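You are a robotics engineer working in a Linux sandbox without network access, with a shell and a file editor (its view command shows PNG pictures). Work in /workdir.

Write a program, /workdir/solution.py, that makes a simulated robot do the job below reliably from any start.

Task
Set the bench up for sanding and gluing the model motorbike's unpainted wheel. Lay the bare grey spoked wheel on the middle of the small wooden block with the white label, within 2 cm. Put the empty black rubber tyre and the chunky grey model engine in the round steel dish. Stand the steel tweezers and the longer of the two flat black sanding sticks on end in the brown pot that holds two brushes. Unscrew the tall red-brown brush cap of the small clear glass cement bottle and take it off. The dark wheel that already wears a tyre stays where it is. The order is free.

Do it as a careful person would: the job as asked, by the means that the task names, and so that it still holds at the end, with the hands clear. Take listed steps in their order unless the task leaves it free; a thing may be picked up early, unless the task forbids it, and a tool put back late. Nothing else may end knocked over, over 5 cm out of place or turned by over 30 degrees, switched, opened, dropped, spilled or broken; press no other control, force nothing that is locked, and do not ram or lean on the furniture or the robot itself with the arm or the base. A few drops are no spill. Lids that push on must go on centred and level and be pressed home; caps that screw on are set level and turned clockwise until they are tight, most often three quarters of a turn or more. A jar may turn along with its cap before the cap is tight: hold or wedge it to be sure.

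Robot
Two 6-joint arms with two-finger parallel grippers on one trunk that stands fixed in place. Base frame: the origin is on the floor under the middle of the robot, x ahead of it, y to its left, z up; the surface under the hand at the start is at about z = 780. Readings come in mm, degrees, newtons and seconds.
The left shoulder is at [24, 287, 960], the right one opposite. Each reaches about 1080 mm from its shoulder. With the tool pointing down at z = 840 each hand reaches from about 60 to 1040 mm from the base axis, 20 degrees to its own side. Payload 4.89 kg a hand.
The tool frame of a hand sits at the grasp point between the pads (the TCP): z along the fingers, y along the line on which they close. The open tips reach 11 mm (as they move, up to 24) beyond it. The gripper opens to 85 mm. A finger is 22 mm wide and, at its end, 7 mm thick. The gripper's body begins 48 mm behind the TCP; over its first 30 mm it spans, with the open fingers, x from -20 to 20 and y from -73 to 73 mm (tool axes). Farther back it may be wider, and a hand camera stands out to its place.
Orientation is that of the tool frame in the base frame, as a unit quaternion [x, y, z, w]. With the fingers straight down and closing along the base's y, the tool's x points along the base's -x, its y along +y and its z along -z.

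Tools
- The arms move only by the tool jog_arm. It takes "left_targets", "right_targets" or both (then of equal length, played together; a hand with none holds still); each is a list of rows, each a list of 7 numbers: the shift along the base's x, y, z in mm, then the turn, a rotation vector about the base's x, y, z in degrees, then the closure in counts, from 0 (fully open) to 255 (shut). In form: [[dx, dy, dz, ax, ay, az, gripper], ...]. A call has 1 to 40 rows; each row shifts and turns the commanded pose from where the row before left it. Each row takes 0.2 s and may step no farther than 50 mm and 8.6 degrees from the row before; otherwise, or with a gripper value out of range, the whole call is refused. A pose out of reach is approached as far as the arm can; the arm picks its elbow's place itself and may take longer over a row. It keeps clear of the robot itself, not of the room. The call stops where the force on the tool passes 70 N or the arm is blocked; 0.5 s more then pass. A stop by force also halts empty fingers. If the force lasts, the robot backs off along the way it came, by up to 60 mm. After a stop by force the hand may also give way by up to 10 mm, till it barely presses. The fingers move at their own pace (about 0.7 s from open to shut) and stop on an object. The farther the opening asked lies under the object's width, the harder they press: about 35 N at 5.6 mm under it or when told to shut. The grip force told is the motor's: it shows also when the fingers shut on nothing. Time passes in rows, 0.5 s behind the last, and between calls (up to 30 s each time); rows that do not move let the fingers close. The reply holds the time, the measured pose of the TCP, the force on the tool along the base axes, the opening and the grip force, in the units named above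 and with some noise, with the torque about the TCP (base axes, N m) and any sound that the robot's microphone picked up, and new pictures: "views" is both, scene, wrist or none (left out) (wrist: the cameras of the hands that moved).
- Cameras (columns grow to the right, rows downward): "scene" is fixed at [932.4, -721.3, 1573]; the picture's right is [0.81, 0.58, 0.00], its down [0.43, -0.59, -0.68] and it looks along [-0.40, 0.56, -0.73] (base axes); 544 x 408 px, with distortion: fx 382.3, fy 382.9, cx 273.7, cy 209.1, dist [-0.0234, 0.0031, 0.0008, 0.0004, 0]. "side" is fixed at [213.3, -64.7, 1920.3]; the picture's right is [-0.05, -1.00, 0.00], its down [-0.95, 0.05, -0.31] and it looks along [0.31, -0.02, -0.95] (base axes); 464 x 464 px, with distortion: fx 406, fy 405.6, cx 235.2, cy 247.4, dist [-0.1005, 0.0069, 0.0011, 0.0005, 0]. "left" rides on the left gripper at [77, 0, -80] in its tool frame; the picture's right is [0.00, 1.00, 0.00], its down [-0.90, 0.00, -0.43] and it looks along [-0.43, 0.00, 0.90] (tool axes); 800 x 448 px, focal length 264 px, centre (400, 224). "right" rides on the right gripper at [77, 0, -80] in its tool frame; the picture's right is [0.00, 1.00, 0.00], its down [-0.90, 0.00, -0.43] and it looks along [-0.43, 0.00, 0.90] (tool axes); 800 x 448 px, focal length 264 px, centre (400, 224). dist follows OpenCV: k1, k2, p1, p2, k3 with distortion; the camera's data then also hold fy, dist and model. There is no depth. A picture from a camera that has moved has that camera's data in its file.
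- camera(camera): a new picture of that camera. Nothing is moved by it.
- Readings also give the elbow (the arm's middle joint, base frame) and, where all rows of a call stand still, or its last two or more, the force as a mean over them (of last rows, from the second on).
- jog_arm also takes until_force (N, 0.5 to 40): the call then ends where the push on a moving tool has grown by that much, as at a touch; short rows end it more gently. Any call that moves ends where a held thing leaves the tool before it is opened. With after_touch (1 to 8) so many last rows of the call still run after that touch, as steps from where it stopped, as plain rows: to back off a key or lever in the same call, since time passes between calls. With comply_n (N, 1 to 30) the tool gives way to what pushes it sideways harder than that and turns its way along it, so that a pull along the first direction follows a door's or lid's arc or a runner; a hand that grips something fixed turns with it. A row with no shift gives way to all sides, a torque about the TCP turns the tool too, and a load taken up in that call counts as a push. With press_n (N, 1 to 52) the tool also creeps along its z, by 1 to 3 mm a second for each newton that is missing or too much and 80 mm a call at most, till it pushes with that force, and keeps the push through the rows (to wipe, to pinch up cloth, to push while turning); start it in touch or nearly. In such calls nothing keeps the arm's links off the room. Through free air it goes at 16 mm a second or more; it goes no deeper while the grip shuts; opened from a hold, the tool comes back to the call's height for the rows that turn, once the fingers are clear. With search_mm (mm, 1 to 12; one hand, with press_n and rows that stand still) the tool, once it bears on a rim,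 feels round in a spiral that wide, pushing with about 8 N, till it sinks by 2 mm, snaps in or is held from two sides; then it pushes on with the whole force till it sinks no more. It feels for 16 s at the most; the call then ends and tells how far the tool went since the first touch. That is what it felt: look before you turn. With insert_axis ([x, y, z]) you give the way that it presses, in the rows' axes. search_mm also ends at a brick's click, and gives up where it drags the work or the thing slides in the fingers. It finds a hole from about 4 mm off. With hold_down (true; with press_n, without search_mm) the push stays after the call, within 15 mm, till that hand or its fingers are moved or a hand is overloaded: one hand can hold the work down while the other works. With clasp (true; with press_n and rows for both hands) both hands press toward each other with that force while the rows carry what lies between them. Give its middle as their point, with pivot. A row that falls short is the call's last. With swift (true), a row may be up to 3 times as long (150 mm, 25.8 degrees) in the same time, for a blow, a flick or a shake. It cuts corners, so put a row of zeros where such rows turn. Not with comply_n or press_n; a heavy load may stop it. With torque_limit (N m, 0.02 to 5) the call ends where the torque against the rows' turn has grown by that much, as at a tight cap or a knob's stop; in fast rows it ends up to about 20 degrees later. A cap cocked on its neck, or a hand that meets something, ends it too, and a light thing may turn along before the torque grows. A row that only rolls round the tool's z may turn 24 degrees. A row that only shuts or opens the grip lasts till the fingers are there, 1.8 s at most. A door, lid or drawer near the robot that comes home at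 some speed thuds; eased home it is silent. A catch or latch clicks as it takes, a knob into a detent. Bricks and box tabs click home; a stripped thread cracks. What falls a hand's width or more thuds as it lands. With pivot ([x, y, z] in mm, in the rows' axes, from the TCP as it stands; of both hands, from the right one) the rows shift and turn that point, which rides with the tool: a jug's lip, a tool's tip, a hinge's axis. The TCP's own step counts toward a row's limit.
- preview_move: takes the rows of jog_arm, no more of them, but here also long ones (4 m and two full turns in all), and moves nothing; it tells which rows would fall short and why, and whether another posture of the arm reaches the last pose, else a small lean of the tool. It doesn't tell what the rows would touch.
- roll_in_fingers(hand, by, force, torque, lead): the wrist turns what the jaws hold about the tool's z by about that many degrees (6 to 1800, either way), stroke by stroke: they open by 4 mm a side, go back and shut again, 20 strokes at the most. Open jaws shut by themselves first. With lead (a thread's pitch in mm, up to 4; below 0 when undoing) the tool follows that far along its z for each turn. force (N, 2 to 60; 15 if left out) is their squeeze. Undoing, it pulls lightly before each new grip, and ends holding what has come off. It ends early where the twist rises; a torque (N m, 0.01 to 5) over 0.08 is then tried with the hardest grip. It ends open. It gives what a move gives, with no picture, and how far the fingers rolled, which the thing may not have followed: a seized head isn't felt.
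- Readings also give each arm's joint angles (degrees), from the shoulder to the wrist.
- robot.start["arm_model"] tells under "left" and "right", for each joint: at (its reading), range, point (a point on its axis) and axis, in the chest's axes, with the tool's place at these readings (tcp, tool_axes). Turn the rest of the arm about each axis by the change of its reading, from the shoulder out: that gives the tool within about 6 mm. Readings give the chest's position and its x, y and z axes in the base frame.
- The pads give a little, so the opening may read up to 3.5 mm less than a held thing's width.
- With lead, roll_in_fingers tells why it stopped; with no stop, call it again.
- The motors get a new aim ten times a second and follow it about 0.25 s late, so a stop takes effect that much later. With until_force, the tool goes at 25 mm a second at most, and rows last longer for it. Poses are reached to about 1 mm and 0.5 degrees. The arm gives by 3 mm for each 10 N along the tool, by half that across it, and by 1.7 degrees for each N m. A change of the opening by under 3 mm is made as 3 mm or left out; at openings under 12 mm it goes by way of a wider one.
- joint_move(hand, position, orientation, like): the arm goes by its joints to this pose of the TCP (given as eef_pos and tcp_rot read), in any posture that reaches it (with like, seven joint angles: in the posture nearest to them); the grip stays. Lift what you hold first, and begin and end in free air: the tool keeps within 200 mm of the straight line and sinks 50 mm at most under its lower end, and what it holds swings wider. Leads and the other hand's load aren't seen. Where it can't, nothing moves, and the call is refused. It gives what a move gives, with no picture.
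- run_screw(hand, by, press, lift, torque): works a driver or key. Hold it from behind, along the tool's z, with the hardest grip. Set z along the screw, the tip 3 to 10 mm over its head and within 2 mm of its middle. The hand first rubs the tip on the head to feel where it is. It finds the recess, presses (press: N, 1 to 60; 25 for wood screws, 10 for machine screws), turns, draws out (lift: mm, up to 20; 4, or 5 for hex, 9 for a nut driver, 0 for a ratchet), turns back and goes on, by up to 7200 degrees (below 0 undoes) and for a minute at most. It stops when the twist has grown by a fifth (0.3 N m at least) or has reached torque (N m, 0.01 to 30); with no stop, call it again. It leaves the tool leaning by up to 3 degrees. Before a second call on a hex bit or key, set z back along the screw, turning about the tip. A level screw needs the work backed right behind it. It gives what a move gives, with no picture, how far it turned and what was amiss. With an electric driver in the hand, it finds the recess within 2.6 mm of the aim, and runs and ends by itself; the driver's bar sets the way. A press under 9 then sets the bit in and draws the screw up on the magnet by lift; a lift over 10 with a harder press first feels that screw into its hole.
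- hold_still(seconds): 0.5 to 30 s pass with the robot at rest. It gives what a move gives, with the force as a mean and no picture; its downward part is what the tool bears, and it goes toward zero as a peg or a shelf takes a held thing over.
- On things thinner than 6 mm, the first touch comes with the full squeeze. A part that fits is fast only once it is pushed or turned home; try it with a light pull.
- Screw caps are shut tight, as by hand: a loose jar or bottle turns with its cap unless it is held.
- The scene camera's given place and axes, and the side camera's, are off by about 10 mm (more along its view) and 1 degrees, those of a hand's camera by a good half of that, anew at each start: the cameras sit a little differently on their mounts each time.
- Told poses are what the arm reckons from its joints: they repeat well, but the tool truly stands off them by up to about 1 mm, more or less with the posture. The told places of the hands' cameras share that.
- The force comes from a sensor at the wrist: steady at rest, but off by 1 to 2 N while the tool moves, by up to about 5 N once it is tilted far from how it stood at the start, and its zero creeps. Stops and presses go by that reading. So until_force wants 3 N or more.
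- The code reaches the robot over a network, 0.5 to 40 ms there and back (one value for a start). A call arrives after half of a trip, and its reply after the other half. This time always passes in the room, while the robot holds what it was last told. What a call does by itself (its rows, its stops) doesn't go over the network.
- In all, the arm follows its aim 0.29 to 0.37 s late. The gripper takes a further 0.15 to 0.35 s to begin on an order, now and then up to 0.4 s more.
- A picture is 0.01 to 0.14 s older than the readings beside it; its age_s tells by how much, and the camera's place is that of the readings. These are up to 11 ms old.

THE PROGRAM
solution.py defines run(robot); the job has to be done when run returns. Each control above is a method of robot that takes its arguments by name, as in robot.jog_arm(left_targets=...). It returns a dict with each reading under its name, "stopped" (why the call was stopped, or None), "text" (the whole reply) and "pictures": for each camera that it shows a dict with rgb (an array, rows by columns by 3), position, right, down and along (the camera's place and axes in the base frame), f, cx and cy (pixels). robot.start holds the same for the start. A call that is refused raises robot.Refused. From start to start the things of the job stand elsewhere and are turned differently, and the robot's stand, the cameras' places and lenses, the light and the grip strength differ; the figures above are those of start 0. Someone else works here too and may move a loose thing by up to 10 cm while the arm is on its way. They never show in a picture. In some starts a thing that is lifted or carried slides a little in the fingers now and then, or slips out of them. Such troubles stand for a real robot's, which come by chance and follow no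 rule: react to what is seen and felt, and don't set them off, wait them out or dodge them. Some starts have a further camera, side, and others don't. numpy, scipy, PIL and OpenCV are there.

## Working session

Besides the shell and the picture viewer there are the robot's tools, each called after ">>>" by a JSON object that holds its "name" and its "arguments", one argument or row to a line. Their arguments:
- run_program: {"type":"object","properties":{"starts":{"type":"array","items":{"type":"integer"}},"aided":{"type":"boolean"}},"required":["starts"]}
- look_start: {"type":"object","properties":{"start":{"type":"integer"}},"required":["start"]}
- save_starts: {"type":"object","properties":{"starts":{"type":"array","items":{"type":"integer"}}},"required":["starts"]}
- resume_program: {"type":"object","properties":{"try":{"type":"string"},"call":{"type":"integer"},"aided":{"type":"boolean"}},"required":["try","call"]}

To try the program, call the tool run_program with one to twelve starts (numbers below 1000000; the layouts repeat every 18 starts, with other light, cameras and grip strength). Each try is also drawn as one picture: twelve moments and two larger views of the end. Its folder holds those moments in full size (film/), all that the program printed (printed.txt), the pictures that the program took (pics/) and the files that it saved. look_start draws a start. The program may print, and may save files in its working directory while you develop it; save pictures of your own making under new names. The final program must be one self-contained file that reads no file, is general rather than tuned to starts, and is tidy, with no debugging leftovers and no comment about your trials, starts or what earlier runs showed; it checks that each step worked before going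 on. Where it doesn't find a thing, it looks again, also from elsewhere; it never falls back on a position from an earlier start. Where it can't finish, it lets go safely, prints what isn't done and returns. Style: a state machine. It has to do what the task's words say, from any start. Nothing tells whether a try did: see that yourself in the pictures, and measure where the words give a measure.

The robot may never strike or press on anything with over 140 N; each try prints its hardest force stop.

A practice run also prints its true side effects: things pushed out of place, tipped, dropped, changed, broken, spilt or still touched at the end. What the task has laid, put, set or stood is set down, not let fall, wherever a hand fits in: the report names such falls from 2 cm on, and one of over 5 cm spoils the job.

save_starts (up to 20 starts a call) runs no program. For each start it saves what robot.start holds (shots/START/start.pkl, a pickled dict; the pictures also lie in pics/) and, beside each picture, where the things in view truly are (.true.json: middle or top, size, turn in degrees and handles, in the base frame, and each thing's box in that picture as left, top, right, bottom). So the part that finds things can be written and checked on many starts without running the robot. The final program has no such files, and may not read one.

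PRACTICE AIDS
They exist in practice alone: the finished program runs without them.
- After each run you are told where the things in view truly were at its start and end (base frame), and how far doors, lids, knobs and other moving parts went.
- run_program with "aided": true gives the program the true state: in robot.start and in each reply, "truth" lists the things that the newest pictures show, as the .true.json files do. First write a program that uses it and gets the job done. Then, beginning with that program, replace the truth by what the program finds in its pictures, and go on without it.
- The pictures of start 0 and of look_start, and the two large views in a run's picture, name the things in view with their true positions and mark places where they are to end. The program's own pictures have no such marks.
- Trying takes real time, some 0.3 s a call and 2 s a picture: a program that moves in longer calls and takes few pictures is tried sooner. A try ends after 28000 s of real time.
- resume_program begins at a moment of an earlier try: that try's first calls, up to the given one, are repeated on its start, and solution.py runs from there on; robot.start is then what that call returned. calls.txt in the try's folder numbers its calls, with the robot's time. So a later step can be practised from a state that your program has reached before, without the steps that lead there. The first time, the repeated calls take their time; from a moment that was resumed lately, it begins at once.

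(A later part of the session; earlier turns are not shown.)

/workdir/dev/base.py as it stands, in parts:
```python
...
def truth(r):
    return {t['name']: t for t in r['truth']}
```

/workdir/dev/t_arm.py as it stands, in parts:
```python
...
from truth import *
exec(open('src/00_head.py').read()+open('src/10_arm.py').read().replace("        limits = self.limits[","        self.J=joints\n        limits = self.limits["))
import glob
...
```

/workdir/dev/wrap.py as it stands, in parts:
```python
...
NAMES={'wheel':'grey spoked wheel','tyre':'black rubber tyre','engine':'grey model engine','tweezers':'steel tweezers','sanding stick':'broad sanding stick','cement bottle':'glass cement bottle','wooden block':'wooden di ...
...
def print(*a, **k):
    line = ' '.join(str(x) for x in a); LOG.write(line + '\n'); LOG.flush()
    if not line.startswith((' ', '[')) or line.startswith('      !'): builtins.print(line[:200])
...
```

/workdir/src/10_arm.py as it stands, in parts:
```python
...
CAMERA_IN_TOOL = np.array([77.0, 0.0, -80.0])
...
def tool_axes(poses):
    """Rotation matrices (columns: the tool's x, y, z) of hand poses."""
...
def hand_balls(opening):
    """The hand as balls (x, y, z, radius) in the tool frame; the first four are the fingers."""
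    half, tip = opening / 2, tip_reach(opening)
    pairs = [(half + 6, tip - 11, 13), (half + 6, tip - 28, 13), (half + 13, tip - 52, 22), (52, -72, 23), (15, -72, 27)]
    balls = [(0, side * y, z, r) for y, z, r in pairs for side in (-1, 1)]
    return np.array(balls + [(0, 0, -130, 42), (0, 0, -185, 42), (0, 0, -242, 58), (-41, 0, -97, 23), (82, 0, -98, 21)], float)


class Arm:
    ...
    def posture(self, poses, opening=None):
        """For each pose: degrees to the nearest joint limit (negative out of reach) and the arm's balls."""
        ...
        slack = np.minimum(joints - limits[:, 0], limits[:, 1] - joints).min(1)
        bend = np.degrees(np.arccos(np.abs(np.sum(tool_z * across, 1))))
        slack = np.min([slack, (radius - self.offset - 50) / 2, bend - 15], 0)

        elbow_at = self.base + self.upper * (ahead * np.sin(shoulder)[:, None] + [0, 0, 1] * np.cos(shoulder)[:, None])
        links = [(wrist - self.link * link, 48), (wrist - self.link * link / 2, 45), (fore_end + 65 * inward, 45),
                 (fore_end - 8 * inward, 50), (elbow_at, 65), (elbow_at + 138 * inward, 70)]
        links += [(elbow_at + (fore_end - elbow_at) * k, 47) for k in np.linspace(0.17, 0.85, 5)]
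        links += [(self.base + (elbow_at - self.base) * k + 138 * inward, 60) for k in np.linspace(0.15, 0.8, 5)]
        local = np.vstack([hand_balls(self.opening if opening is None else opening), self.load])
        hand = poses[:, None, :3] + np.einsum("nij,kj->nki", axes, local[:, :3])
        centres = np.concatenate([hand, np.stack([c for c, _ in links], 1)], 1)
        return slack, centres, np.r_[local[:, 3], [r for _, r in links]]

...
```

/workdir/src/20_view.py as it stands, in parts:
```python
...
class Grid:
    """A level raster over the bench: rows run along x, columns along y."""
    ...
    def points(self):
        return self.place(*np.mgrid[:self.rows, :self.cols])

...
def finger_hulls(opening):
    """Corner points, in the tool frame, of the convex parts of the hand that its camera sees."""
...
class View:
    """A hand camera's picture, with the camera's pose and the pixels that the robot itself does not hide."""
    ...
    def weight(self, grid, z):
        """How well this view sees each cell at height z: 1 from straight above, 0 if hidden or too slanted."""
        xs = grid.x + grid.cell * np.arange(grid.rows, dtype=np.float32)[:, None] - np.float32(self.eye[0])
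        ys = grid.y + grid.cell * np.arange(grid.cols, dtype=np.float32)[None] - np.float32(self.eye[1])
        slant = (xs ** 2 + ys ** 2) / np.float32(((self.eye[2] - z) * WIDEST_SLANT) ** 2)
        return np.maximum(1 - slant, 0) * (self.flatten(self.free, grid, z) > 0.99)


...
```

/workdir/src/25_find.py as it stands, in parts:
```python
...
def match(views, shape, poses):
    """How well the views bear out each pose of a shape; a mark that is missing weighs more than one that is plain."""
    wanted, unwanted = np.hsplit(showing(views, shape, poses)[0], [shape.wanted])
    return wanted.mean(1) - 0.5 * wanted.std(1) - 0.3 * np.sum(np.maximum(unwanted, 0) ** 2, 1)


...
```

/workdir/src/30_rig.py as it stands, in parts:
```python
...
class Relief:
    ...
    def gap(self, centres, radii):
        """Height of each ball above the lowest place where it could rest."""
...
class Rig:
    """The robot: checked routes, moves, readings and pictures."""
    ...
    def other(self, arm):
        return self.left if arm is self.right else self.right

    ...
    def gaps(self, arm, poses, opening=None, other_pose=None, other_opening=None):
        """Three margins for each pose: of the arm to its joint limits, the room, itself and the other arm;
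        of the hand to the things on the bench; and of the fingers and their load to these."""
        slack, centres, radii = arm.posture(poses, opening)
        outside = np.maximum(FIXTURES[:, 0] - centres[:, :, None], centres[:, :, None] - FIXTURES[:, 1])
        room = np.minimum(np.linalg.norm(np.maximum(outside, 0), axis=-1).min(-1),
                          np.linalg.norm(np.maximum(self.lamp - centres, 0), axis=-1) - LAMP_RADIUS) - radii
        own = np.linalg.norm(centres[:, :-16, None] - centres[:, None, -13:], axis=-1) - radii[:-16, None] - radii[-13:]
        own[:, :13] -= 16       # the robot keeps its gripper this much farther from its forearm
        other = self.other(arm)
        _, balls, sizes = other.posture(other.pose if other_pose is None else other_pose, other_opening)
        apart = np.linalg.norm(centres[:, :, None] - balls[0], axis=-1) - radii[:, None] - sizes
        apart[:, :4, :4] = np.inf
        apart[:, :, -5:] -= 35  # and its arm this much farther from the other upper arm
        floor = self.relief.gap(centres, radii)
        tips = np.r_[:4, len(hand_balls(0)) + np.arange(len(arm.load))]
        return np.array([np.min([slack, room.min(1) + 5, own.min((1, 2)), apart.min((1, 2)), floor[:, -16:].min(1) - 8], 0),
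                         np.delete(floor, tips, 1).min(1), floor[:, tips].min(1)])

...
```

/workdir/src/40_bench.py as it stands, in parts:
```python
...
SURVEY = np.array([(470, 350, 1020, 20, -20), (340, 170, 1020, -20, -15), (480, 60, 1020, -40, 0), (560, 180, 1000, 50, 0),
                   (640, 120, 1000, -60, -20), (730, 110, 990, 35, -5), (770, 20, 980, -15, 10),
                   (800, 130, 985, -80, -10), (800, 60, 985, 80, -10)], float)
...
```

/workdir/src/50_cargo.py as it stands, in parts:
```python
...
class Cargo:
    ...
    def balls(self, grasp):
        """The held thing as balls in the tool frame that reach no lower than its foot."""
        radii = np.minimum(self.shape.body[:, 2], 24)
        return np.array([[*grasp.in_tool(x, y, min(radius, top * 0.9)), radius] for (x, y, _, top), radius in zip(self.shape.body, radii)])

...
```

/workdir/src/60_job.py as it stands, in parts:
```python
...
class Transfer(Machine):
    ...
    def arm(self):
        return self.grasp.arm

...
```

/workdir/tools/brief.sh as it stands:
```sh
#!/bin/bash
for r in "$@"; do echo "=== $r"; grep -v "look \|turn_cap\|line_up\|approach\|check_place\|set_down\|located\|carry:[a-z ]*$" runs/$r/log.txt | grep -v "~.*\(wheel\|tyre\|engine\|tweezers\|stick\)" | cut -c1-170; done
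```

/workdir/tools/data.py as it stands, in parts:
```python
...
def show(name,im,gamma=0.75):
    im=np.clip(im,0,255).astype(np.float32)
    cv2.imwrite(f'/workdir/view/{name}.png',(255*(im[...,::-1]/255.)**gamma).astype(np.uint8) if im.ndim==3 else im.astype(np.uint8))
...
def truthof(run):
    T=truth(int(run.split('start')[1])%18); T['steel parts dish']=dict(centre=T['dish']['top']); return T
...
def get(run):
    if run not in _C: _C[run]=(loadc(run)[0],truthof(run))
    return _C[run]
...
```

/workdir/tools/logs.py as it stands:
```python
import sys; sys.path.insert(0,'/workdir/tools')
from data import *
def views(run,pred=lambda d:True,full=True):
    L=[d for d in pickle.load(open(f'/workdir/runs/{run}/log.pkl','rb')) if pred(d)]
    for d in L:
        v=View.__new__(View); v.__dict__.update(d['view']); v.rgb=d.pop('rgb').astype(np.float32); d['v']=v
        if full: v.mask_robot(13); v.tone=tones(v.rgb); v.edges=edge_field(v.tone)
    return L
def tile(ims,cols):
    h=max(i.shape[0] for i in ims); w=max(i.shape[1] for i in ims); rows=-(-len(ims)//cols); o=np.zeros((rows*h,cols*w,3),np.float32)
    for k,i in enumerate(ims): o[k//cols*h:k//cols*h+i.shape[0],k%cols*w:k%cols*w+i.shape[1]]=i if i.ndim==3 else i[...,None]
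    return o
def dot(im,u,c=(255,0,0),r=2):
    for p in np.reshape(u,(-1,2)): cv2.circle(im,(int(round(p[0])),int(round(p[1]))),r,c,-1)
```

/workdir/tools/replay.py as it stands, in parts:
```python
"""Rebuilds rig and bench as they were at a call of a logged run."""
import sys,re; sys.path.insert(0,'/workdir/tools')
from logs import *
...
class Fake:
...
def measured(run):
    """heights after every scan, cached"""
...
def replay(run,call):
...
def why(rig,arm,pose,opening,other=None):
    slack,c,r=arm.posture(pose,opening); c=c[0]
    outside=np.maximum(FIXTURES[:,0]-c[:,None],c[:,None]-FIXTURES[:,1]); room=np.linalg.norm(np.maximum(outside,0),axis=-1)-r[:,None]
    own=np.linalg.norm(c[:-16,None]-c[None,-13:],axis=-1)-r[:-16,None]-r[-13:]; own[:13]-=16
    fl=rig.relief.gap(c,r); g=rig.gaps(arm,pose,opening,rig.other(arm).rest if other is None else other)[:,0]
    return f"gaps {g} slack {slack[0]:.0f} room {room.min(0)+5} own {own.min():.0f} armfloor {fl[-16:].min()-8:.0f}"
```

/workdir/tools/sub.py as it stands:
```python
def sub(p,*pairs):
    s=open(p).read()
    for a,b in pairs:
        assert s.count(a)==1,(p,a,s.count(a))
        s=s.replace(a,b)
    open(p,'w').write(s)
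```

View /workdir/view/a.png

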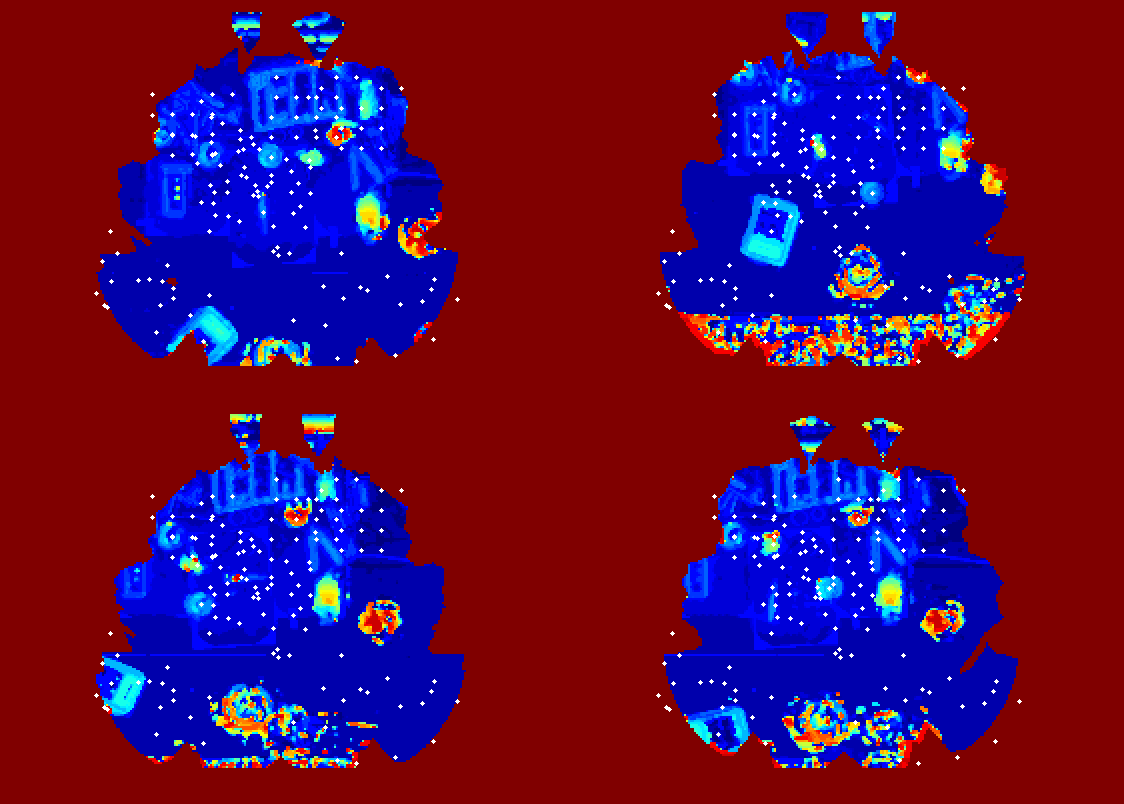

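```bash
cd /workdir && tools/brief.sh 032_start133 | sed -n '/start:tweezers/,/start:sanding/p' | cut -c1-150; grep -A4 "preview_move carry:tweezers" runs/032_start133/replies.txt | cut -c1-420 | head -60
```

```text
[226 t315 r722] start:tweezers
      grasp right [548.   39.9 810.3 182.7 -30. ]
[258 t360 r779] take:tweezers
      feel 11.9 at [546.1  42.9 810.  182.5 -30. ]
      squeeze 3.6 34.7
      seat [ 260.8 -376.7  886.8  111.4   51.8] off [-15.9  15.2   9. ] m -3.8
[289 t373 r824] recover:tweezers
      seat [ 263.7 -379.5  886.8  111.4   51.8] off [-13.   12.4   9. ] m -7.1
[317 t377 r843] recover:tweezers
      seat [ 256.  -383.2  886.8  111.4   51.8] off [-20.7   8.7   9. ] m -11.5
[345 t380 r862] recover:tweezers
      seat [ 260.8 -376.7  886.8  111.4   51.8] off [-15.9  15.2   9. ] m -13.8
[373 t384 r879] recover:tweezers
[374 t386 r880] put_back:tweezers
      feel 31.1 at [547.2  40.  811.1 182.8 -30.2]
[379 t398 r908] start:tweezers
      grasp right [546.2  40.  810.3 183.  -40. ]
[397 t431 r959] take:tweezers
      feel 10.5 at [546.5  39.5 809.1 182.9 -39.7]
      squeeze 3.6 34.6
      seat [ 286.2 -427.5  885.1   86.4   53.8] off [ 15.9 -15.2   9. ] m -4.0
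      feel 11.9 at [ 287.7 -428.6  887.9   86.5   53.6]
      in_place tweezers True [-102.  172.   14.]0.33
[421 t464 r1038] start:sanding stick
== 263 preview_move carry:tweezers
every row is in reach
== 264 jog_arm carry:tweezers
t: 373.4
left_eef_pos: [329.5, 689.1, 1059.8]
--
== 266 preview_move carry:tweezers
right hand would fall short: row 2, 3, 4 (row 2: the arm would meet the robot's body; short by 9.0 mm and 7.0 degrees; no clear posture reaches the last pose from here; it does with the tool turned by [-12.0, 2.0, 8.0] degrees about the base axes)
== 267 preview_move carry:tweezers
right hand would fall short: row 2, 3, 4 (row 2: the arm would meet the robot's body; short by 8.0 mm and 6.0 degrees; no clear posture reaches the last pose from here; it does with the tool turned by [-12.0, 2.0, 8.0] degrees about the base axes)
== 268 preview_move carry:tweezers
right hand would fall short: row 2, 3, 4 (row 2: the arm would meet the robot's body; short by 5.0 mm and 4.0 degrees; no clear posture reaches the last pose from here; it does with the tool turned by [-12.0, 2.0, 8.0] degrees about the base axes)
== 269 preview_move carry:tweezers
right hand would fall short: row 4 (row 4: the arm would meet the robot's body; short by 21.0 mm and 0.0 degrees; no clear posture reaches the last pose from here; it does with the tool turned by [-12.0, 2.0, 8.0] degrees about the base axes)
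== 270 preview_move carry:tweezers
right hand would fall short: row 4 (row 4: the arm would meet the robot's body; short by 22.0 mm and 0.0 degrees; no clear posture reaches the last pose from here; it does with the tool turned by [-12.0, 2.0, 8.0] degrees about the base axes)
== 271 preview_move carry:tweezers
right hand would fall short: row 4 (row 4: the arm would meet the robot's body; short by 23.0 mm and 0.0 degrees; no clear posture reaches the last pose from here; it does with the tool turned by [-12.0, 2.0, 8.0] degrees about the base axes)
== 272 preview_move carry:tweezers
right hand would fall short: row 4 (row 4: the arm would meet the robot's body; short by 22.0 mm and 0.0 degrees; no clear posture reaches the last pose from here; it does with the tool turned by [-12.0, 2.0, 8.0] degrees about the base axes)
== 273 preview_move carry:tweezers
right hand would fall short: row 6 (row 6: the arm would meet the robot's body; short by 22.0 mm and 0.0 degrees; no clear posture reaches the last pose from here; it does with the tool turned by [-12.0, 2.0, 8.0] degrees about the base axes)
== 274 preview_move carry:tweezers
right hand would fall short: row 6 (row 6: the arm would meet the robot's body; short by 22.0 mm and 0.0 degrees; no clear posture reaches the last pose from here; it does with the tool turned by [-12.0, 2.0, 8.0] degrees about the base axes)
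== 275 preview_move carry:tweezers
right hand would fall short: row 8 (row 8: the arm would meet the robot's body; short by 22.0 mm and 0.0 degrees; no clear posture reaches the last pose from here; it does with the tool turned by [-12.0, 2.0, 8.0] degrees about the base axes)
== 276 preview_move carry:tweezers
right hand would fall short: row 9 (row 9: the arm would meet the robot's body; short by 22.0 mm and 0.0 degrees; no clear posture reaches the last pose from here; it does with the tool turned by [-12.0, 2.0, 8.0] degrees about the base axes)
== 277 preview_move carry:tweezers
right hand would fall short: row 9 (row 9: the arm would meet the robot's body; short by 23.0 mm and 0.0 degrees; no clear posture reaches the last pose from here; it does with the tool turned by [-12.0, 2.0, 8.0] degrees about the base axes)
== 278 preview_move carry:tweezers
right hand would fall short: row 9 (row 9: the arm would meet the robot's body; short by 22.0 mm and 0.0 degrees; no clear posture reaches the last pose from here; it does with the tool turned by [-12.0, 2.0, 8.0] degrees about the base axes)
== 279 preview_move carry:tweezers
right hand would fall short: row 11 (row 11: the arm would meet the robot's body; short by 22.0 mm and 0.0 degrees; no clear posture reaches the last pose from here; it does with the tool turned by [-12.0, 2.0, 8.0] degrees about the base axes)
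== 280 preview_move carry:tweezers
right hand would fall short: row 11 (row 11: the arm would meet the robot's body; short by 22.0 mm and 0.0 degrees; no clear posture reaches the last pose from here; it does with the tool turned by [-12.0, 2.0, 8.0] degrees about the base axes)
== 281 preview_move carry:tweezers
right hand would fall short: row 17, 18 (row 17: the arm would meet the robot's body; short by 53.0 mm and 23.0 degrees; no clear posture reaches the last pose from here; it does with the tool turned by [-12.0, 2.0, 8.0] degrees about the base axes)
== 282 preview_move carry:tweezers
right hand would fall short: row 17, 18 (row 17: the arm would meet the robot's body; short by 53.0 mm and 23.0 degrees; no clear posture reaches the last pose from here; it does with the tool turned by [-12.0, 2.0, 8.0] degrees about the base axes)
== 283 preview_move carry:tweezers
right hand would fall short: row 17, 18 (row 17: the arm would meet the robot's body; short by 53.0 mm and 23.0 degrees; no clear posture reaches the last pose from here; it does with the tool turned by [-12.0, 2.0, 8.0] degrees about the base axes)
== 284 preview_move carry:tweezers
right hand would fall short: row 17, 18 (row 17: the arm would meet the robot's body; short by 40.0 mm and 17.0 degrees; no clear posture reaches the last pose from here; it does with the tool turned by [-12.0, 2.0, 8.0] degrees about the base axes)
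== 285 preview_move carry:tweezers
right hand would fall short: row 17, 18 (row 17: the arm would meet the robot's body; short by 40.0 mm and 17.0 degrees; no clear posture reaches the last pose from here; it does with the tool turned by [-12.0, 2.0, 8.0] degrees about the base axes)
== 286 preview_move carry:tweezers
right hand would fall short: row 17, 18 (row 17: the arm would meet the robot's body; short by 40.0 mm and 17.0 degrees; no clear posture reaches the last pose from here; it does with the tool turned by [-12.0, 2.0, 8.0] degrees about the base axes)
== 287 preview_move carry:tweezers
right hand would fall short: row 17, 18 (row 17: the arm would meet the robot's body; short by 10.0 mm and 4.0 degrees; no clear posture reaches the last pose from here; it does with the tool turned by [-12.0, 2.0, 8.0] degrees about the base axes)
== 288 preview_move carry:tweezers
right hand would fall short: row 17, 18 (row 17: the arm would meet the robot's body; short by 10.0 mm and 4.0 degrees; no clear posture reaches the last pose from here; it does with the tool turned by [-12.0, 2.0, 8.0] degrees about the base axes)
== 289 preview_move carry:tweezers
right hand would fall short: row 17, 18 (row 17: the arm would meet the robot's body; short by 10.0 mm and 4.0 degrees; no clear posture reaches the last pose from here; it does with the tool turned by [-12.0, 2.0, 8.0] degrees about the base axes)
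== 290 jog_arm recover:tweezers
t: 375.4
left_eef_pos: [329.5, 689.1, 1059.7]
--
== 291 preview_move carry:tweezers
every row is in reach
```

```bash
cd /workdir && grep -h "fall short" runs/0[23]*/replies.txt | sed -E 's/[0-9]+(\.[0-9]+)?/N/g' | cut -c1-260 | sort | uniq -c | sort -rn | head -20; for r in runs/0[23]*; do echo $r $(grep -c "fall short" $r/replies.txt 2>/dev/null); done | tr '\n' ';'
```

```text
     80 right hand would fall short: row N (row N: the arm would meet the robot's body; short by N mm and N degrees; no clear posture reaches the last pose from here; it does with the tool turned by [-N, N, N] degrees about the base axes)
     46 right hand would fall short: row N, N (row N: the arm would meet the robot's body; short by N mm and N degrees; no clear posture reaches the last pose from here; it does with the tool turned by [-N, N, N] degrees about the base axes)
     36 right hand would fall short: row N (row N: the arm would meet the robot's body; short by N mm and N degrees; no clear posture reaches the last pose from here; it does with the tool turned by [-N, -N, N] degrees about the base axes)
     18 right hand would fall short: row N, N, N (row N: the arm would meet the robot's body; short by N mm and N degrees; no clear posture reaches the last pose from here; it does with the tool turned by [-N, N, N] degrees about the base axes)
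      9 right hand would fall short: row N, N (row N: the arm would meet the robot's body; short by N mm and N degrees; no clear posture reaches the last pose from here; it does with the tool turned by [-N, -N, N] degrees about the base axes)
      3 right hand would fall short: row N, N, N (row N: the arm would meet the robot's body; short by N mm and N degrees; no clear posture reaches the last pose from here; it does with the tool turned by [-N, -N, N] degrees about the base axes)
runs/020_start101 0;runs/020_start103 0;runs/020_start106 0;runs/021_start101 0;runs/021_start103 0;runs/021_start106 0;runs/022_start101 0;runs/022_start103 0;runs/022_start106 0;runs/023_start103 0;runs/023_start108 0;runs/023_start109 0;runs/024_start110 0;runs/024_start111 0;runs/024_start112 0;runs/025_start113 0;runs/025_start114 0;runs/025_start115 96;runs/026_start116 0;runs/026_start117 0;runs/026_start118 0;runs/027_start118 0;runs/027_start119 0;runs/027_start120 0;runs/028_start121 0;runs/028_start122 0;runs/028_start123 0;runs/029_start124 0;runs/029_start125 0;runs/029_start126 0;runs/030_start127 0;runs/030_start128 0;runs/030_start129 0;runs/031_start130 0;runs/031_start131 0;runs/031_start132 0;runs/032_start133 96;runs/032_start134 0;runs/032_start135 0;
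```

```bash
cd /workdir && cat > dev/t_133.py <<'EOF'
import sys; sys.path.insert(0,'/workdir/tools')
from replay import *
rig,B=replay('032_start133',262); arm=rig.right
def detail(pose):
    slack,c,r=arm.posture(pose,3.6); c=c[0]
    own=np.linalg.norm(c[:-16,None]-c[None,-13:],axis=-1)-r[:-16,None]-r[-13:]
    i,j=np.unravel_index(np.argmin(own),own.shape)
    arms=np.linalg.norm(c[-16:-12,None]-c[None,-5:],axis=-1)-r[-16:-12,None]-r[-5:]
    print(np.array(pose),why(rig,arm,np.array(pose),3.6),'own',own.min().round(),i,j,'wrist-upper',arms.min().round())
    return c,r
for z in (887,930,970,1000,1030):
    c,r=detail([260.8,-376.7,z,111.4,51.8])
print(np.column_stack([c,r]))
for z in (885,1000): detail([286.2,-427.5,z,86.4,53.8])
EOF
python3 dev/t_133.py; grep -B1 -A22 "== 264 jog" runs/032_start133/replies.txt | grep -i "right\|=="; grep -A3 "preview_move" runs/025_start115/replies.txt | grep "fall short" | head -2 | cut -c1-300;  tools/brief.sh 025_start115 | grep -B3 -A3 "no clear" | head -40
```

```text
[ 260.8 -376.7  887.   111.4   51.8] gaps [  5.    1.9 -14. ] slack 5 room [537.1 736.8 164.8 100.5] own 50 armfloor 120 own 66.0 12 0 wrist-upper 126.0
[ 260.8 -376.7  930.   111.4   51.8] gaps [ 5.  44.9 29. ] slack 5 room [527.4 736.8 127.4 134.8] own 48 armfloor 118 own 64.0 5 8 wrist-upper 148.0
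[ 260.8 -376.7  970.   111.4   51.8] gaps [ 5.  84.9 69. ] slack 5 room [521.1 736.8 103.7 164.5] own 32 armfloor 115 own 48.0 1 8 wrist-upper 170.0
[ 260.8 -376.7 1000.   111.4   51.8] gaps [  5.  114.9  99. ] slack 5 room [518.2 736.8  91.6 163.7] own 23 armfloor 114 own 39.0 1 8 wrist-upper 188.0
[ 260.8 -376.7 1030.   111.4   51.8] gaps [  5.  121.1 129. ] slack 5 room [516.9 736.8  83.2 163. ] own 21 armfloor 113 own 37.0 1 8 wrist-upper 203.0
[[ 264.2 -364.  1021.7   13. ]
 [ 249.7 -369.7 1021.7   13. ]
 [ 269.1 -376.5 1032.2   13. ]
 [ 254.6 -382.2 1032.2   13. ]
 [ 282.5 -391.5 1047.1   22. ]
 [ 254.9 -402.3 1047.1   22. ]
 [ 329.9 -410.4 1074.5   23. ]
 [ 233.  -448.4 1074.5   23. ]
 [ 295.4 -423.9 1074.5   27. ]
 [ 267.5 -434.9 1074.5   27. ]
 [ 298.1 -471.8 1110.4   42. ]
 [ 313.8 -512.1 1144.4   42. ]
 [ 330.2 -553.8 1179.7   58. ]
 [ 279.4 -424.1 1122.2   23. ]
 [ 307.4 -495.6 1026.2   21. ]
 [ 291.8 -503.4 1257.    48. ]
 [ 311.  -528.6 1218.4   45. ]
 [ 236.9 -545.2 1257.    45. ]
 [ 178.8 -589.5 1257.    50. ]
 [ -45.9 -281.2 1347.4   65. ]
 [  63.9 -197.6 1347.4   70. ]
 [  -6.6 -332.8 1332.    47. ]
 [  32.7 -384.3 1316.7   47. ]
 [  72.  -435.9 1301.3   47. ]
 [ 111.2 -487.5 1285.9   47. ]
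 [ 150.5 -539.1 1270.6   47. ]
 [ 153.8 -315.6 1018.    60. ]
 [ 136.6 -293.1 1081.    60. ]
 [ 119.4 -270.5 1143.9   60. ]
 [ 102.2 -247.9 1206.9   60. ]
 [  85.  -225.3 1269.9   60. ]]
[ 286.2 -427.5  885.    86.4   53.8] gaps [ 9.2 15.7 -0.9] slack 9 room [593.7 767.6 204.3 112.6] own 50 armfloor 115 own 66.0 12 0 wrist-upper 119.0
[ 286.2 -427.5 1000.    86.4   53.8] gaps [  9.2 128.8 114.1] slack 9 room [566.5 767.6 118.1 163.4] own 32 armfloor 121 own 48.0 1 8 wrist-upper 181.0
== 264 jog_arm carry:tweezers
right_eef_pos: [254.6, -338.1, 966.6]
right_tcp_rot: [0.814, -0.554, -0.142, -0.097]
right_wrist_force: [0.8, 1.2, -0.7]
right_mean force: [1.02, 1.02, -0.9]
right_torque: [-0.16, 0.11, 0.09]
right_opening: 3.6
right_grip_force: 35.2
right_joint angles: [-35.2, -46.1, 0.0, 140.7, 77.9, 79.2, -148.3]
right_elbow: [-186.0, -238.0, 1254.9]
right joints allow a turn about the tool's z of: [320.0, -20.0]
right hand would fall short: row 2, 3, 4 (row 2: the arm would meet the robot's body; short by 6.0 mm and 5.0 degrees; no clear posture reaches the last pose from here; it does with the tool turned by [-12.0, 2.0, 8.0] degrees about the base axes)
right hand would fall short: row 2, 3, 4 (row 2: the arm would meet the robot's body; short by 5.0 mm and 4.0 degrees; no clear posture reaches the last pose from here; it does with the tool turned by [-12.0, 2.0, 8.0] degrees about the base axes)
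```

```bash
cd /workdir && cat > dev/t_own.py <<'EOF'
import sys,glob; sys.path.insert(0,'/workdir/tools')
from replay import *
out=[]
for f in sorted(glob.glob('/workdir/runs/0[23]*/replies.txt')):
    run=f.split('/')[-2]; rig=Rig(Fake(int(run.split('start')[1])%18))
    for blk in open(f).read().split('== ')[1:]:
        if 'jog_arm' not in blk.split('\n')[0]: continue
        rep={}
        for l in blk.split('\n'):
            m=re.match(r'(left|right)_(eef_pos|tcp_rot|joint angles|opening): (.*)',l)
            if m: rep[m[1]+'_'+m[2]]=eval(m[3])
        for arm in (rig.left,rig.right):
            if arm.name+'_eef_pos' not in rep: continue
            pose=arm.measured(rep)
            if np.linalg.norm(pose[:2]-arm.base[:2])>380: continue
            slack,c,r=arm.posture(pose,rep[arm.name+'_opening']); c=c[0]
            own=np.linalg.norm(c[:-16,None]-c[None,-5:],axis=-1)-r[:-16,None]-r[-5:]
            i,j=np.unravel_index(np.argmin(own),own.shape); out.append((own.min(),run,blk.split('\n')[0],arm.name,pose,i,j))
out.sort(key=lambda o:o[0])
for o in out[:25]: print(round(o[0]),*o[1:])
EOF
python3 dev/t_own.py; python3 -c "
import sys; sys.path.insert(0,'tools')
from replay import *
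rig=Rig(Fake(0)); print(rig.right.limits)"
```

```text
46 025_start115 407 jog_arm carry:tweezers right [ 286.8 -426.2 1004.5   85.7   54.5] 1 0
49 032_start133 403 jog_arm carry:tweezers right [ 287.4 -428.4 1005.4   86.5   53.6] 1 0
51 025_start115 410 jog_arm carry:tweezers right [ 287.  -426.2  974.1   85.7   54.4] 5 0
54 032_start133 406 jog_arm carry:tweezers right [ 287.5 -428.3  974.8   86.5   53.6] 5 0
62 027_start119 1055 jog_arm carry:sanding stick right [ 366.6 -419.9  990.3   62.3   65.3] 7 0
69 027_start119 1059 jog_arm set_down:sanding stick right [ 347.8 -455.9  919.9   62.3   65.3] 7 0
70 032_start133 290 jog_arm recover:tweezers right [ 254.5 -338.   966.6  111.5   19.9] 7 0
70 032_start133 320 jog_arm carry:tweezers right [ 254.5 -338.   966.6  111.5   19.9] 7 0
70 032_start133 348 jog_arm carry:tweezers right [ 254.5 -338.   966.6  111.5   19.9] 7 0
70 032_start133 318 jog_arm recover:tweezers right [ 254.5 -338.   966.6  111.5   19.8] 7 0
70 032_start133 374 jog_arm recover:tweezers right [ 254.5 -338.   966.6  111.5   19.8] 7 0
70 032_start133 292 jog_arm carry:tweezers right [ 254.6 -338.   966.6  111.5   19.9] 7 0
71 032_start133 346 jog_arm recover:tweezers right [ 254.6 -338.   966.6  111.5   19.8] 7 0
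71 032_start133 264 jog_arm carry:tweezers right [ 254.6 -338.1  966.6  111.5   19.8] 7 0
71 025_start115 629 jog_arm review: right [ 186.9 -356.9  972.9   25.7  -29.9] 5 0
71 025_start115 292 jog_arm recover:tweezers right [ 256.6 -337.7  965.8  110.8   20.1] 7 0
71 025_start115 294 jog_arm carry:tweezers right [ 256.6 -337.7  965.8  110.8   20.1] 7 0
71 025_start115 376 jog_arm recover:tweezers right [ 256.6 -337.7  965.8  110.8   20.1] 7 0
71 025_start115 320 jog_arm recover:tweezers right [ 256.6 -337.7  965.9  110.8   20.1] 7 0
71 025_start115 322 jog_arm carry:tweezers right [ 256.6 -337.7  965.9  110.8   20.1] 7 0
71 025_start115 348 jog_arm recover:tweezers right [ 256.6 -337.7  965.9  110.8   20.1] 7 0
71 025_start115 350 jog_arm carry:tweezers right [ 256.6 -337.7  965.9  110.8   20.1] 7 0
71 025_start115 266 jog_arm carry:tweezers right [ 256.6 -337.7  965.8  110.9   20.1] 7 0
74 025_start115 412 jog_arm set_down:tweezers right [ 287.  -426.4  888.    85.7   54.2] 7 0
74 025_start115 411 jog_arm set_down:tweezers right [ 287.  -426.4  887.9   85.7   54.2] 7 0
[[-170.  170.]
 [ -95.  112.]
 [   0.    0.]
 [   2.  164.]
 [ -66.  273.]
 [-170.  170.]
 [-175.  175.]]
```

```bash
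cd /workdir && cp -r src old/src_ctx7 && python3 - <<'EOF'
import sys; sys.path.insert(0,'tools')
from sub import sub
sub('src/10_arm.py',
("""        links += [(self.base + (elbow_at - self.base) * k + 138 * inward, 60) for k in np.linspace(0.15, 0.8, 5)]
""","""        links += [(self.base + (elbow_at - self.base) * k + 138 * inward, 62 if k else 74) for k in np.linspace(0, 0.8, 5)]
"""))
sub('src/30_rig.py',
("""        floor = self.relief.gap(centres, radii)
""","""        floor = self.relief.gap(centres[:, :-5], radii[:-5])
"""),("floor[:, -16:].min(1) - 8","floor[:, -11:].min(1) - 8"))
EOF
python3 dev/t_133.py | grep gaps | cut -c1-130; python3 dev/t_own.py | head -12
cat > dev/t_survey.py <<'EOF'
import sys; sys.path.insert(0,'/workdir/tools')
from replay import *
rig=Rig(Fake(0)); rig.left.pose=rig.left.rest; rig.right.pose=rig.right.rest
G=Grid(150.,-650.,95,131,10.)
def fake(arm,pose,opening=85):
    A=tool_axes(pose); pic=dict(rgb=np.zeros((448,800,3),np.uint8),f=264,cx=400,cy=224,position=pose[:3]+A@CAMERA_IN_TOOL,right=A@[0,1,0],down=A@[-.9,0,-.43],along=A@[-.43,0,.9])
    hulls=[pose[:3]+h@A.T for h in finger_hulls(opening)]; balls=[]
    for each,p in ((arm,pose),(rig.other(arm),rig.other(arm).rest)):
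        _,c,r=each.posture(p); balls.append(np.column_stack([c[0],r*1.15]))
    return View(pic,arm.name,hulls,np.vstack([balls[0][len(hand_balls(0)):],balls[1]]),np.zeros(6))
def seen(pose):
    v=fake(rig.left,np.array(pose,float)); w=np.array([v.weight(G,z) for z in (780,815)]); return w+w[:,:,::-1]*0, w[:,:,::-1]
def count(poses):
    c=0;cov=0
    for p in poses: a,b=seen(p); c=c+(a>0)*1+(b>0)*1; cov=cov+a[0]+b[0]
    return c,cov
P=[]
for k in range(18):
    T=truthof(f'x_start{k}')
    for n in NAMES.values():
        if n in T and n not in ('wooden display base','steel parts dish','brush pot'): P.append(T[n].get('centre')[:2])
P=np.array(P); print(P.min(0),P.max(0))
Q=np.array([truthof(f'x_start{k}')[n]['centre'][:2] for k in range(18) for n in ('wooden display base','steel parts dish','brush pot')]); print(Q.min(0),Q.max(0))
def near(P): return np.linalg.norm(G.points()[:,:,None]-P,axis=-1).min(-1)
want=np.clip(1.3-near(P)/150,0,1)+0.5*np.clip(1.3-near(Q)/110,0,1); want=np.maximum(want,want[:,::-1])
if __name__=='__main__':
    c,cov=count(SURVEY)
    cand=[np.array(p,float) for p in itertools.product(range(300,901,60),range(100,521,60),(985,1020,1060),range(-120,121,30),(-25,-10,5,20))]
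    ok=rig.gaps(rig.left,np.array(cand))[...].min(0)>12; cand=[p for p,o in zip(cand,ok) if o]; print(len(cand))
    rng=np.random.default_rng(0); cand=[cand[k] for k in rng.permutation(len(cand))[:2500]]
    S=[]
    for p in cand: a,b=seen(p); S.append(((a>0.05)*1+(b>0.05)*1).astype(np.int8))
    def val(c): return (want*np.array([0,.3,.55,1])[np.minimum(c.min(0),3)]).sum()/want.sum()
    print('base',val(c),(want*(c.min(0)>2)).sum()/want.sum())
    for n in range(5):
        k=int(np.argmax([val(c+s) for s in S])); c=c+S[k]; print(cand[k],val(c),(want*(c.min(0)>2)).sum()/want.sum())
EOF
time python3 dev/t_survey.py
```

```text
[ 260.8 -376.7  887.   111.4   51.8] gaps [  5.    1.9 -14. ] slack 5 room [537.1 736.8 164.8  90.9] own 9 armfloor 44 own 25.0 5 
[ 260.8 -376.7  930.   111.4   51.8] gaps [-8.3 44.9 29. ] slack 5 room [527.4 736.8 127.4  90.9] own -8 armfloor 44 own 8.0 1 8 w
[ 260.8 -376.7  970.   111.4   51.8] gaps [-16.3  84.9  69. ] slack 5 room [521.1 736.8 103.7  90.9] own -16 armfloor 44 own -0.0 
[ 260.8 -376.7 1000.   111.4   51.8] gaps [-10.7 114.9  99. ] slack 5 room [518.2 736.8  91.6  90.9] own -11 armfloor 44 own 5.0 1
[ 260.8 -376.7 1030.   111.4   51.8] gaps [  3.4 144.9 129. ] slack 5 room [516.9 736.8  83.2  90.9] own 3 armfloor 44 own 19.0 1 
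[ 286.2 -427.5  885.    86.4   53.8] gaps [ 7.1 15.7 -0.9] slack 9 room [593.7 767.6 204.3  91.6] own 7 armfloor 28 own 23.0 7 8 w
[ 286.2 -427.5 1000.    86.4   53.8] gaps [  0.8 130.7 114.1] slack 9 room [566.5 767.6 118.1  91.6] own 1 armfloor 28 own 17.0 1 
12 025_start115 410 jog_arm carry:tweezers right [ 287.  -426.2  974.1   85.7   54.4] 1 0
14 032_start133 406 jog_arm carry:tweezers right [ 287.5 -428.3  974.8   86.5   53.6] 1 0
18 025_start115 407 jog_arm carry:tweezers right [ 286.8 -426.2 1004.5   85.7   54.5] 1 0
19 025_start115 629 jog_arm review: right [ 186.9 -356.9  972.9   25.7  -29.9] 1 0
20 025_start115 412 jog_arm set_down:tweezers right [ 287.  -426.4  888.    85.7   54.2] 7 0
20 025_start115 411 jog_arm set_down:tweezers right [ 287.  -426.4  887.9   85.7   54.2] 7 0
21 032_start133 403 jog_arm carry:tweezers right [ 287.4 -428.4 1005.4   86.5   53.6] 1 0
23 032_start133 290 jog_arm recover:tweezers right [ 254.5 -338.   966.6  111.5   19.9] 5 0
23 032_start133 320 jog_arm carry:tweezers right [ 254.5 -338.   966.6  111.5   19.9] 5 0
23 032_start133 348 jog_arm carry:tweezers right [ 254.5 -338.   966.6  111.5   19.9] 5 0
23 032_start133 318 jog_arm recover:tweezers right [ 254.5 -338.   966.6  111.5   19.8] 5 0
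23 032_start133 374 jog_arm recover:tweezers right [ 254.5 -338.   966.6  111.5   19.8] 5 0
[ 486. -300.] [929. 322.]
[ 220. -441.] [546. 463.]
4673
base 0.8434247565369059 0.757730442863037
[ 600.  220. 1060.  -90.  -25.] 0.912855815851509 0.8393628560611629
[ 720.  220. 1060. -120.  -25.] 0.9631960899362593 0.9262628197631653
[ 540.  280. 1060.  -90.  -25.] 0.9837402822095496 0.96726941118602
[ 720.  220. 1020.  -90.  -25.] 0.9921596252340593 0.9838417320267945
[ 360.  340. 1060.  -30.  -25.] 0.9974812370552307 0.9948566803118496
real	3m8.500s
user	3m6.672s
sys	0m2.858s
```

```bash
cd /workdir && sed -i 's/62 if k else 74/62 if k else 66/' src/10_arm.py && cat > dev/t_survey2.py <<'EOF'
import sys; sys.path.insert(0,'/workdir/dev')
from t_survey import *
c0,cov0=count(SURVEY); ims=[]
def im(c,cov):
    a=np.zeros((*cov.shape,3),np.float32); a[...,2]=200*(c.min(0)>2); a[...,1]=120*(cov>0.5); a=cv2.resize(a,None,fx=4,fy=4,interpolation=cv2.INTER_NEAREST)
    for p in np.vstack([P,Q]): dot(a,[((p[1]+650)/2.5,(p[0]-150)/2.5)],(255,255,255),2)
    return a[::-1,::-1]
ims.append(im(c0,cov0))
for extra in ([(540,280,1020,-90,-25),(640,220,1020,-90,-25),(740,210,1010,-115,-25)],
              [(330,380,1020,-45,-25),(540,280,1030,-90,-25),(660,220,1020,-100,-25),(760,200,1010,-115,-25)],
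              [(330,380,1020,-45,-25),(560,260,1030,-100,-25),(740,210,1020,-115,-25)]):
    c,cov=count(extra); c=c+c0; cov=cov+cov0
    print(rig.gaps(rig.left,np.array(extra,float)).min(0),(want*(c.min(0)>2)).sum()/want.sum()); ims.append(im(c,cov))
show('a',tile(ims,2),1)
EOF
python3 dev/t_survey2.py
```

```text
[ 486. -300.] [929. 322.]
[ 220. -441.] [546. 463.]
[49.7 45.2 20.4] 0.9372835699347033
[40.9 49.7 43.3 23.5] 0.968726434428722
[40.9 49.7 20.4] 0.9276642687425413
```

View /workdir/view/a.png

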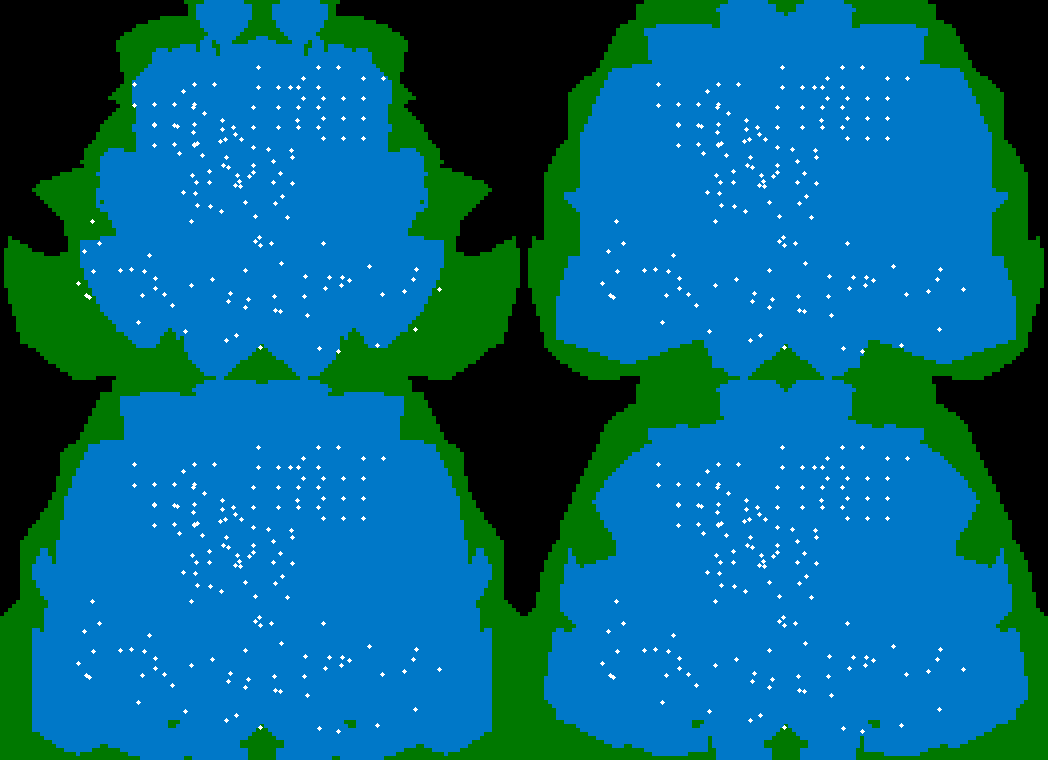

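```bash
cd /workdir && python3 - <<'EOF'
import sys; sys.path.insert(0,'tools')
from logs import *
import glob
ims=[]
for k in (0,8,7,11):
    f=glob.glob(f'shots/{k}/pics/*scene.png')[0]; ims.append(cv2.imread(f)[...,::-1].astype(np.float32))
show('a',tile(ims,2),0.8)
T=truth(8)
for n,t in T.items():
    p=t.get('centre') or t.get('top'); print(n,p,t.get('size'))
EOF
```

```text
grey spoked wheel [640.0, -73.0, 788.0] [56.0, 56.0, 15.0]
wooden display base [546.0, 179.0, 789.0] [100.0, 140.0, 18.0]
black rubber tyre [887.0, 122.0, 790.0] None
dish [439.0, -46.0, 794.0] [68.0, 68.0]
grey model engine [750.0, 54.0, 796.0] [54.0, 40.0, 26.0]
steel tweezers [797.0, -86.0, 788.0] [105.0, 7.0, 9.0]
brush pot [362.0, -297.0, 822.0] [80.0, 80.0, 85.0]
broad sanding stick [902.0, -300.0, 785.0] [135.0, 22.0, 4.0]
glass cement bottle [929.0, -188.0, 806.0] [42.0, 42.0, 47.0]
green paint brush [375.0, -312.0, 848.0] [5.0, 4.0, 150.0]
white paint brush [353.0, -315.0, 848.0] [5.0, 4.0, 150.0]
timer dial [675.0, -385.0, 828.0] None
kitchen timer [675.0, -385.0, 797.0] [62.0, 62.0, 34.0]
black computer mouse [730.0, -269.0, 801.0] [66.0, 112.0, 36.0]
left mouse button [753.0, -251.0, 810.0] None
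right mouse button [756.0, -285.0, 810.0] None
```

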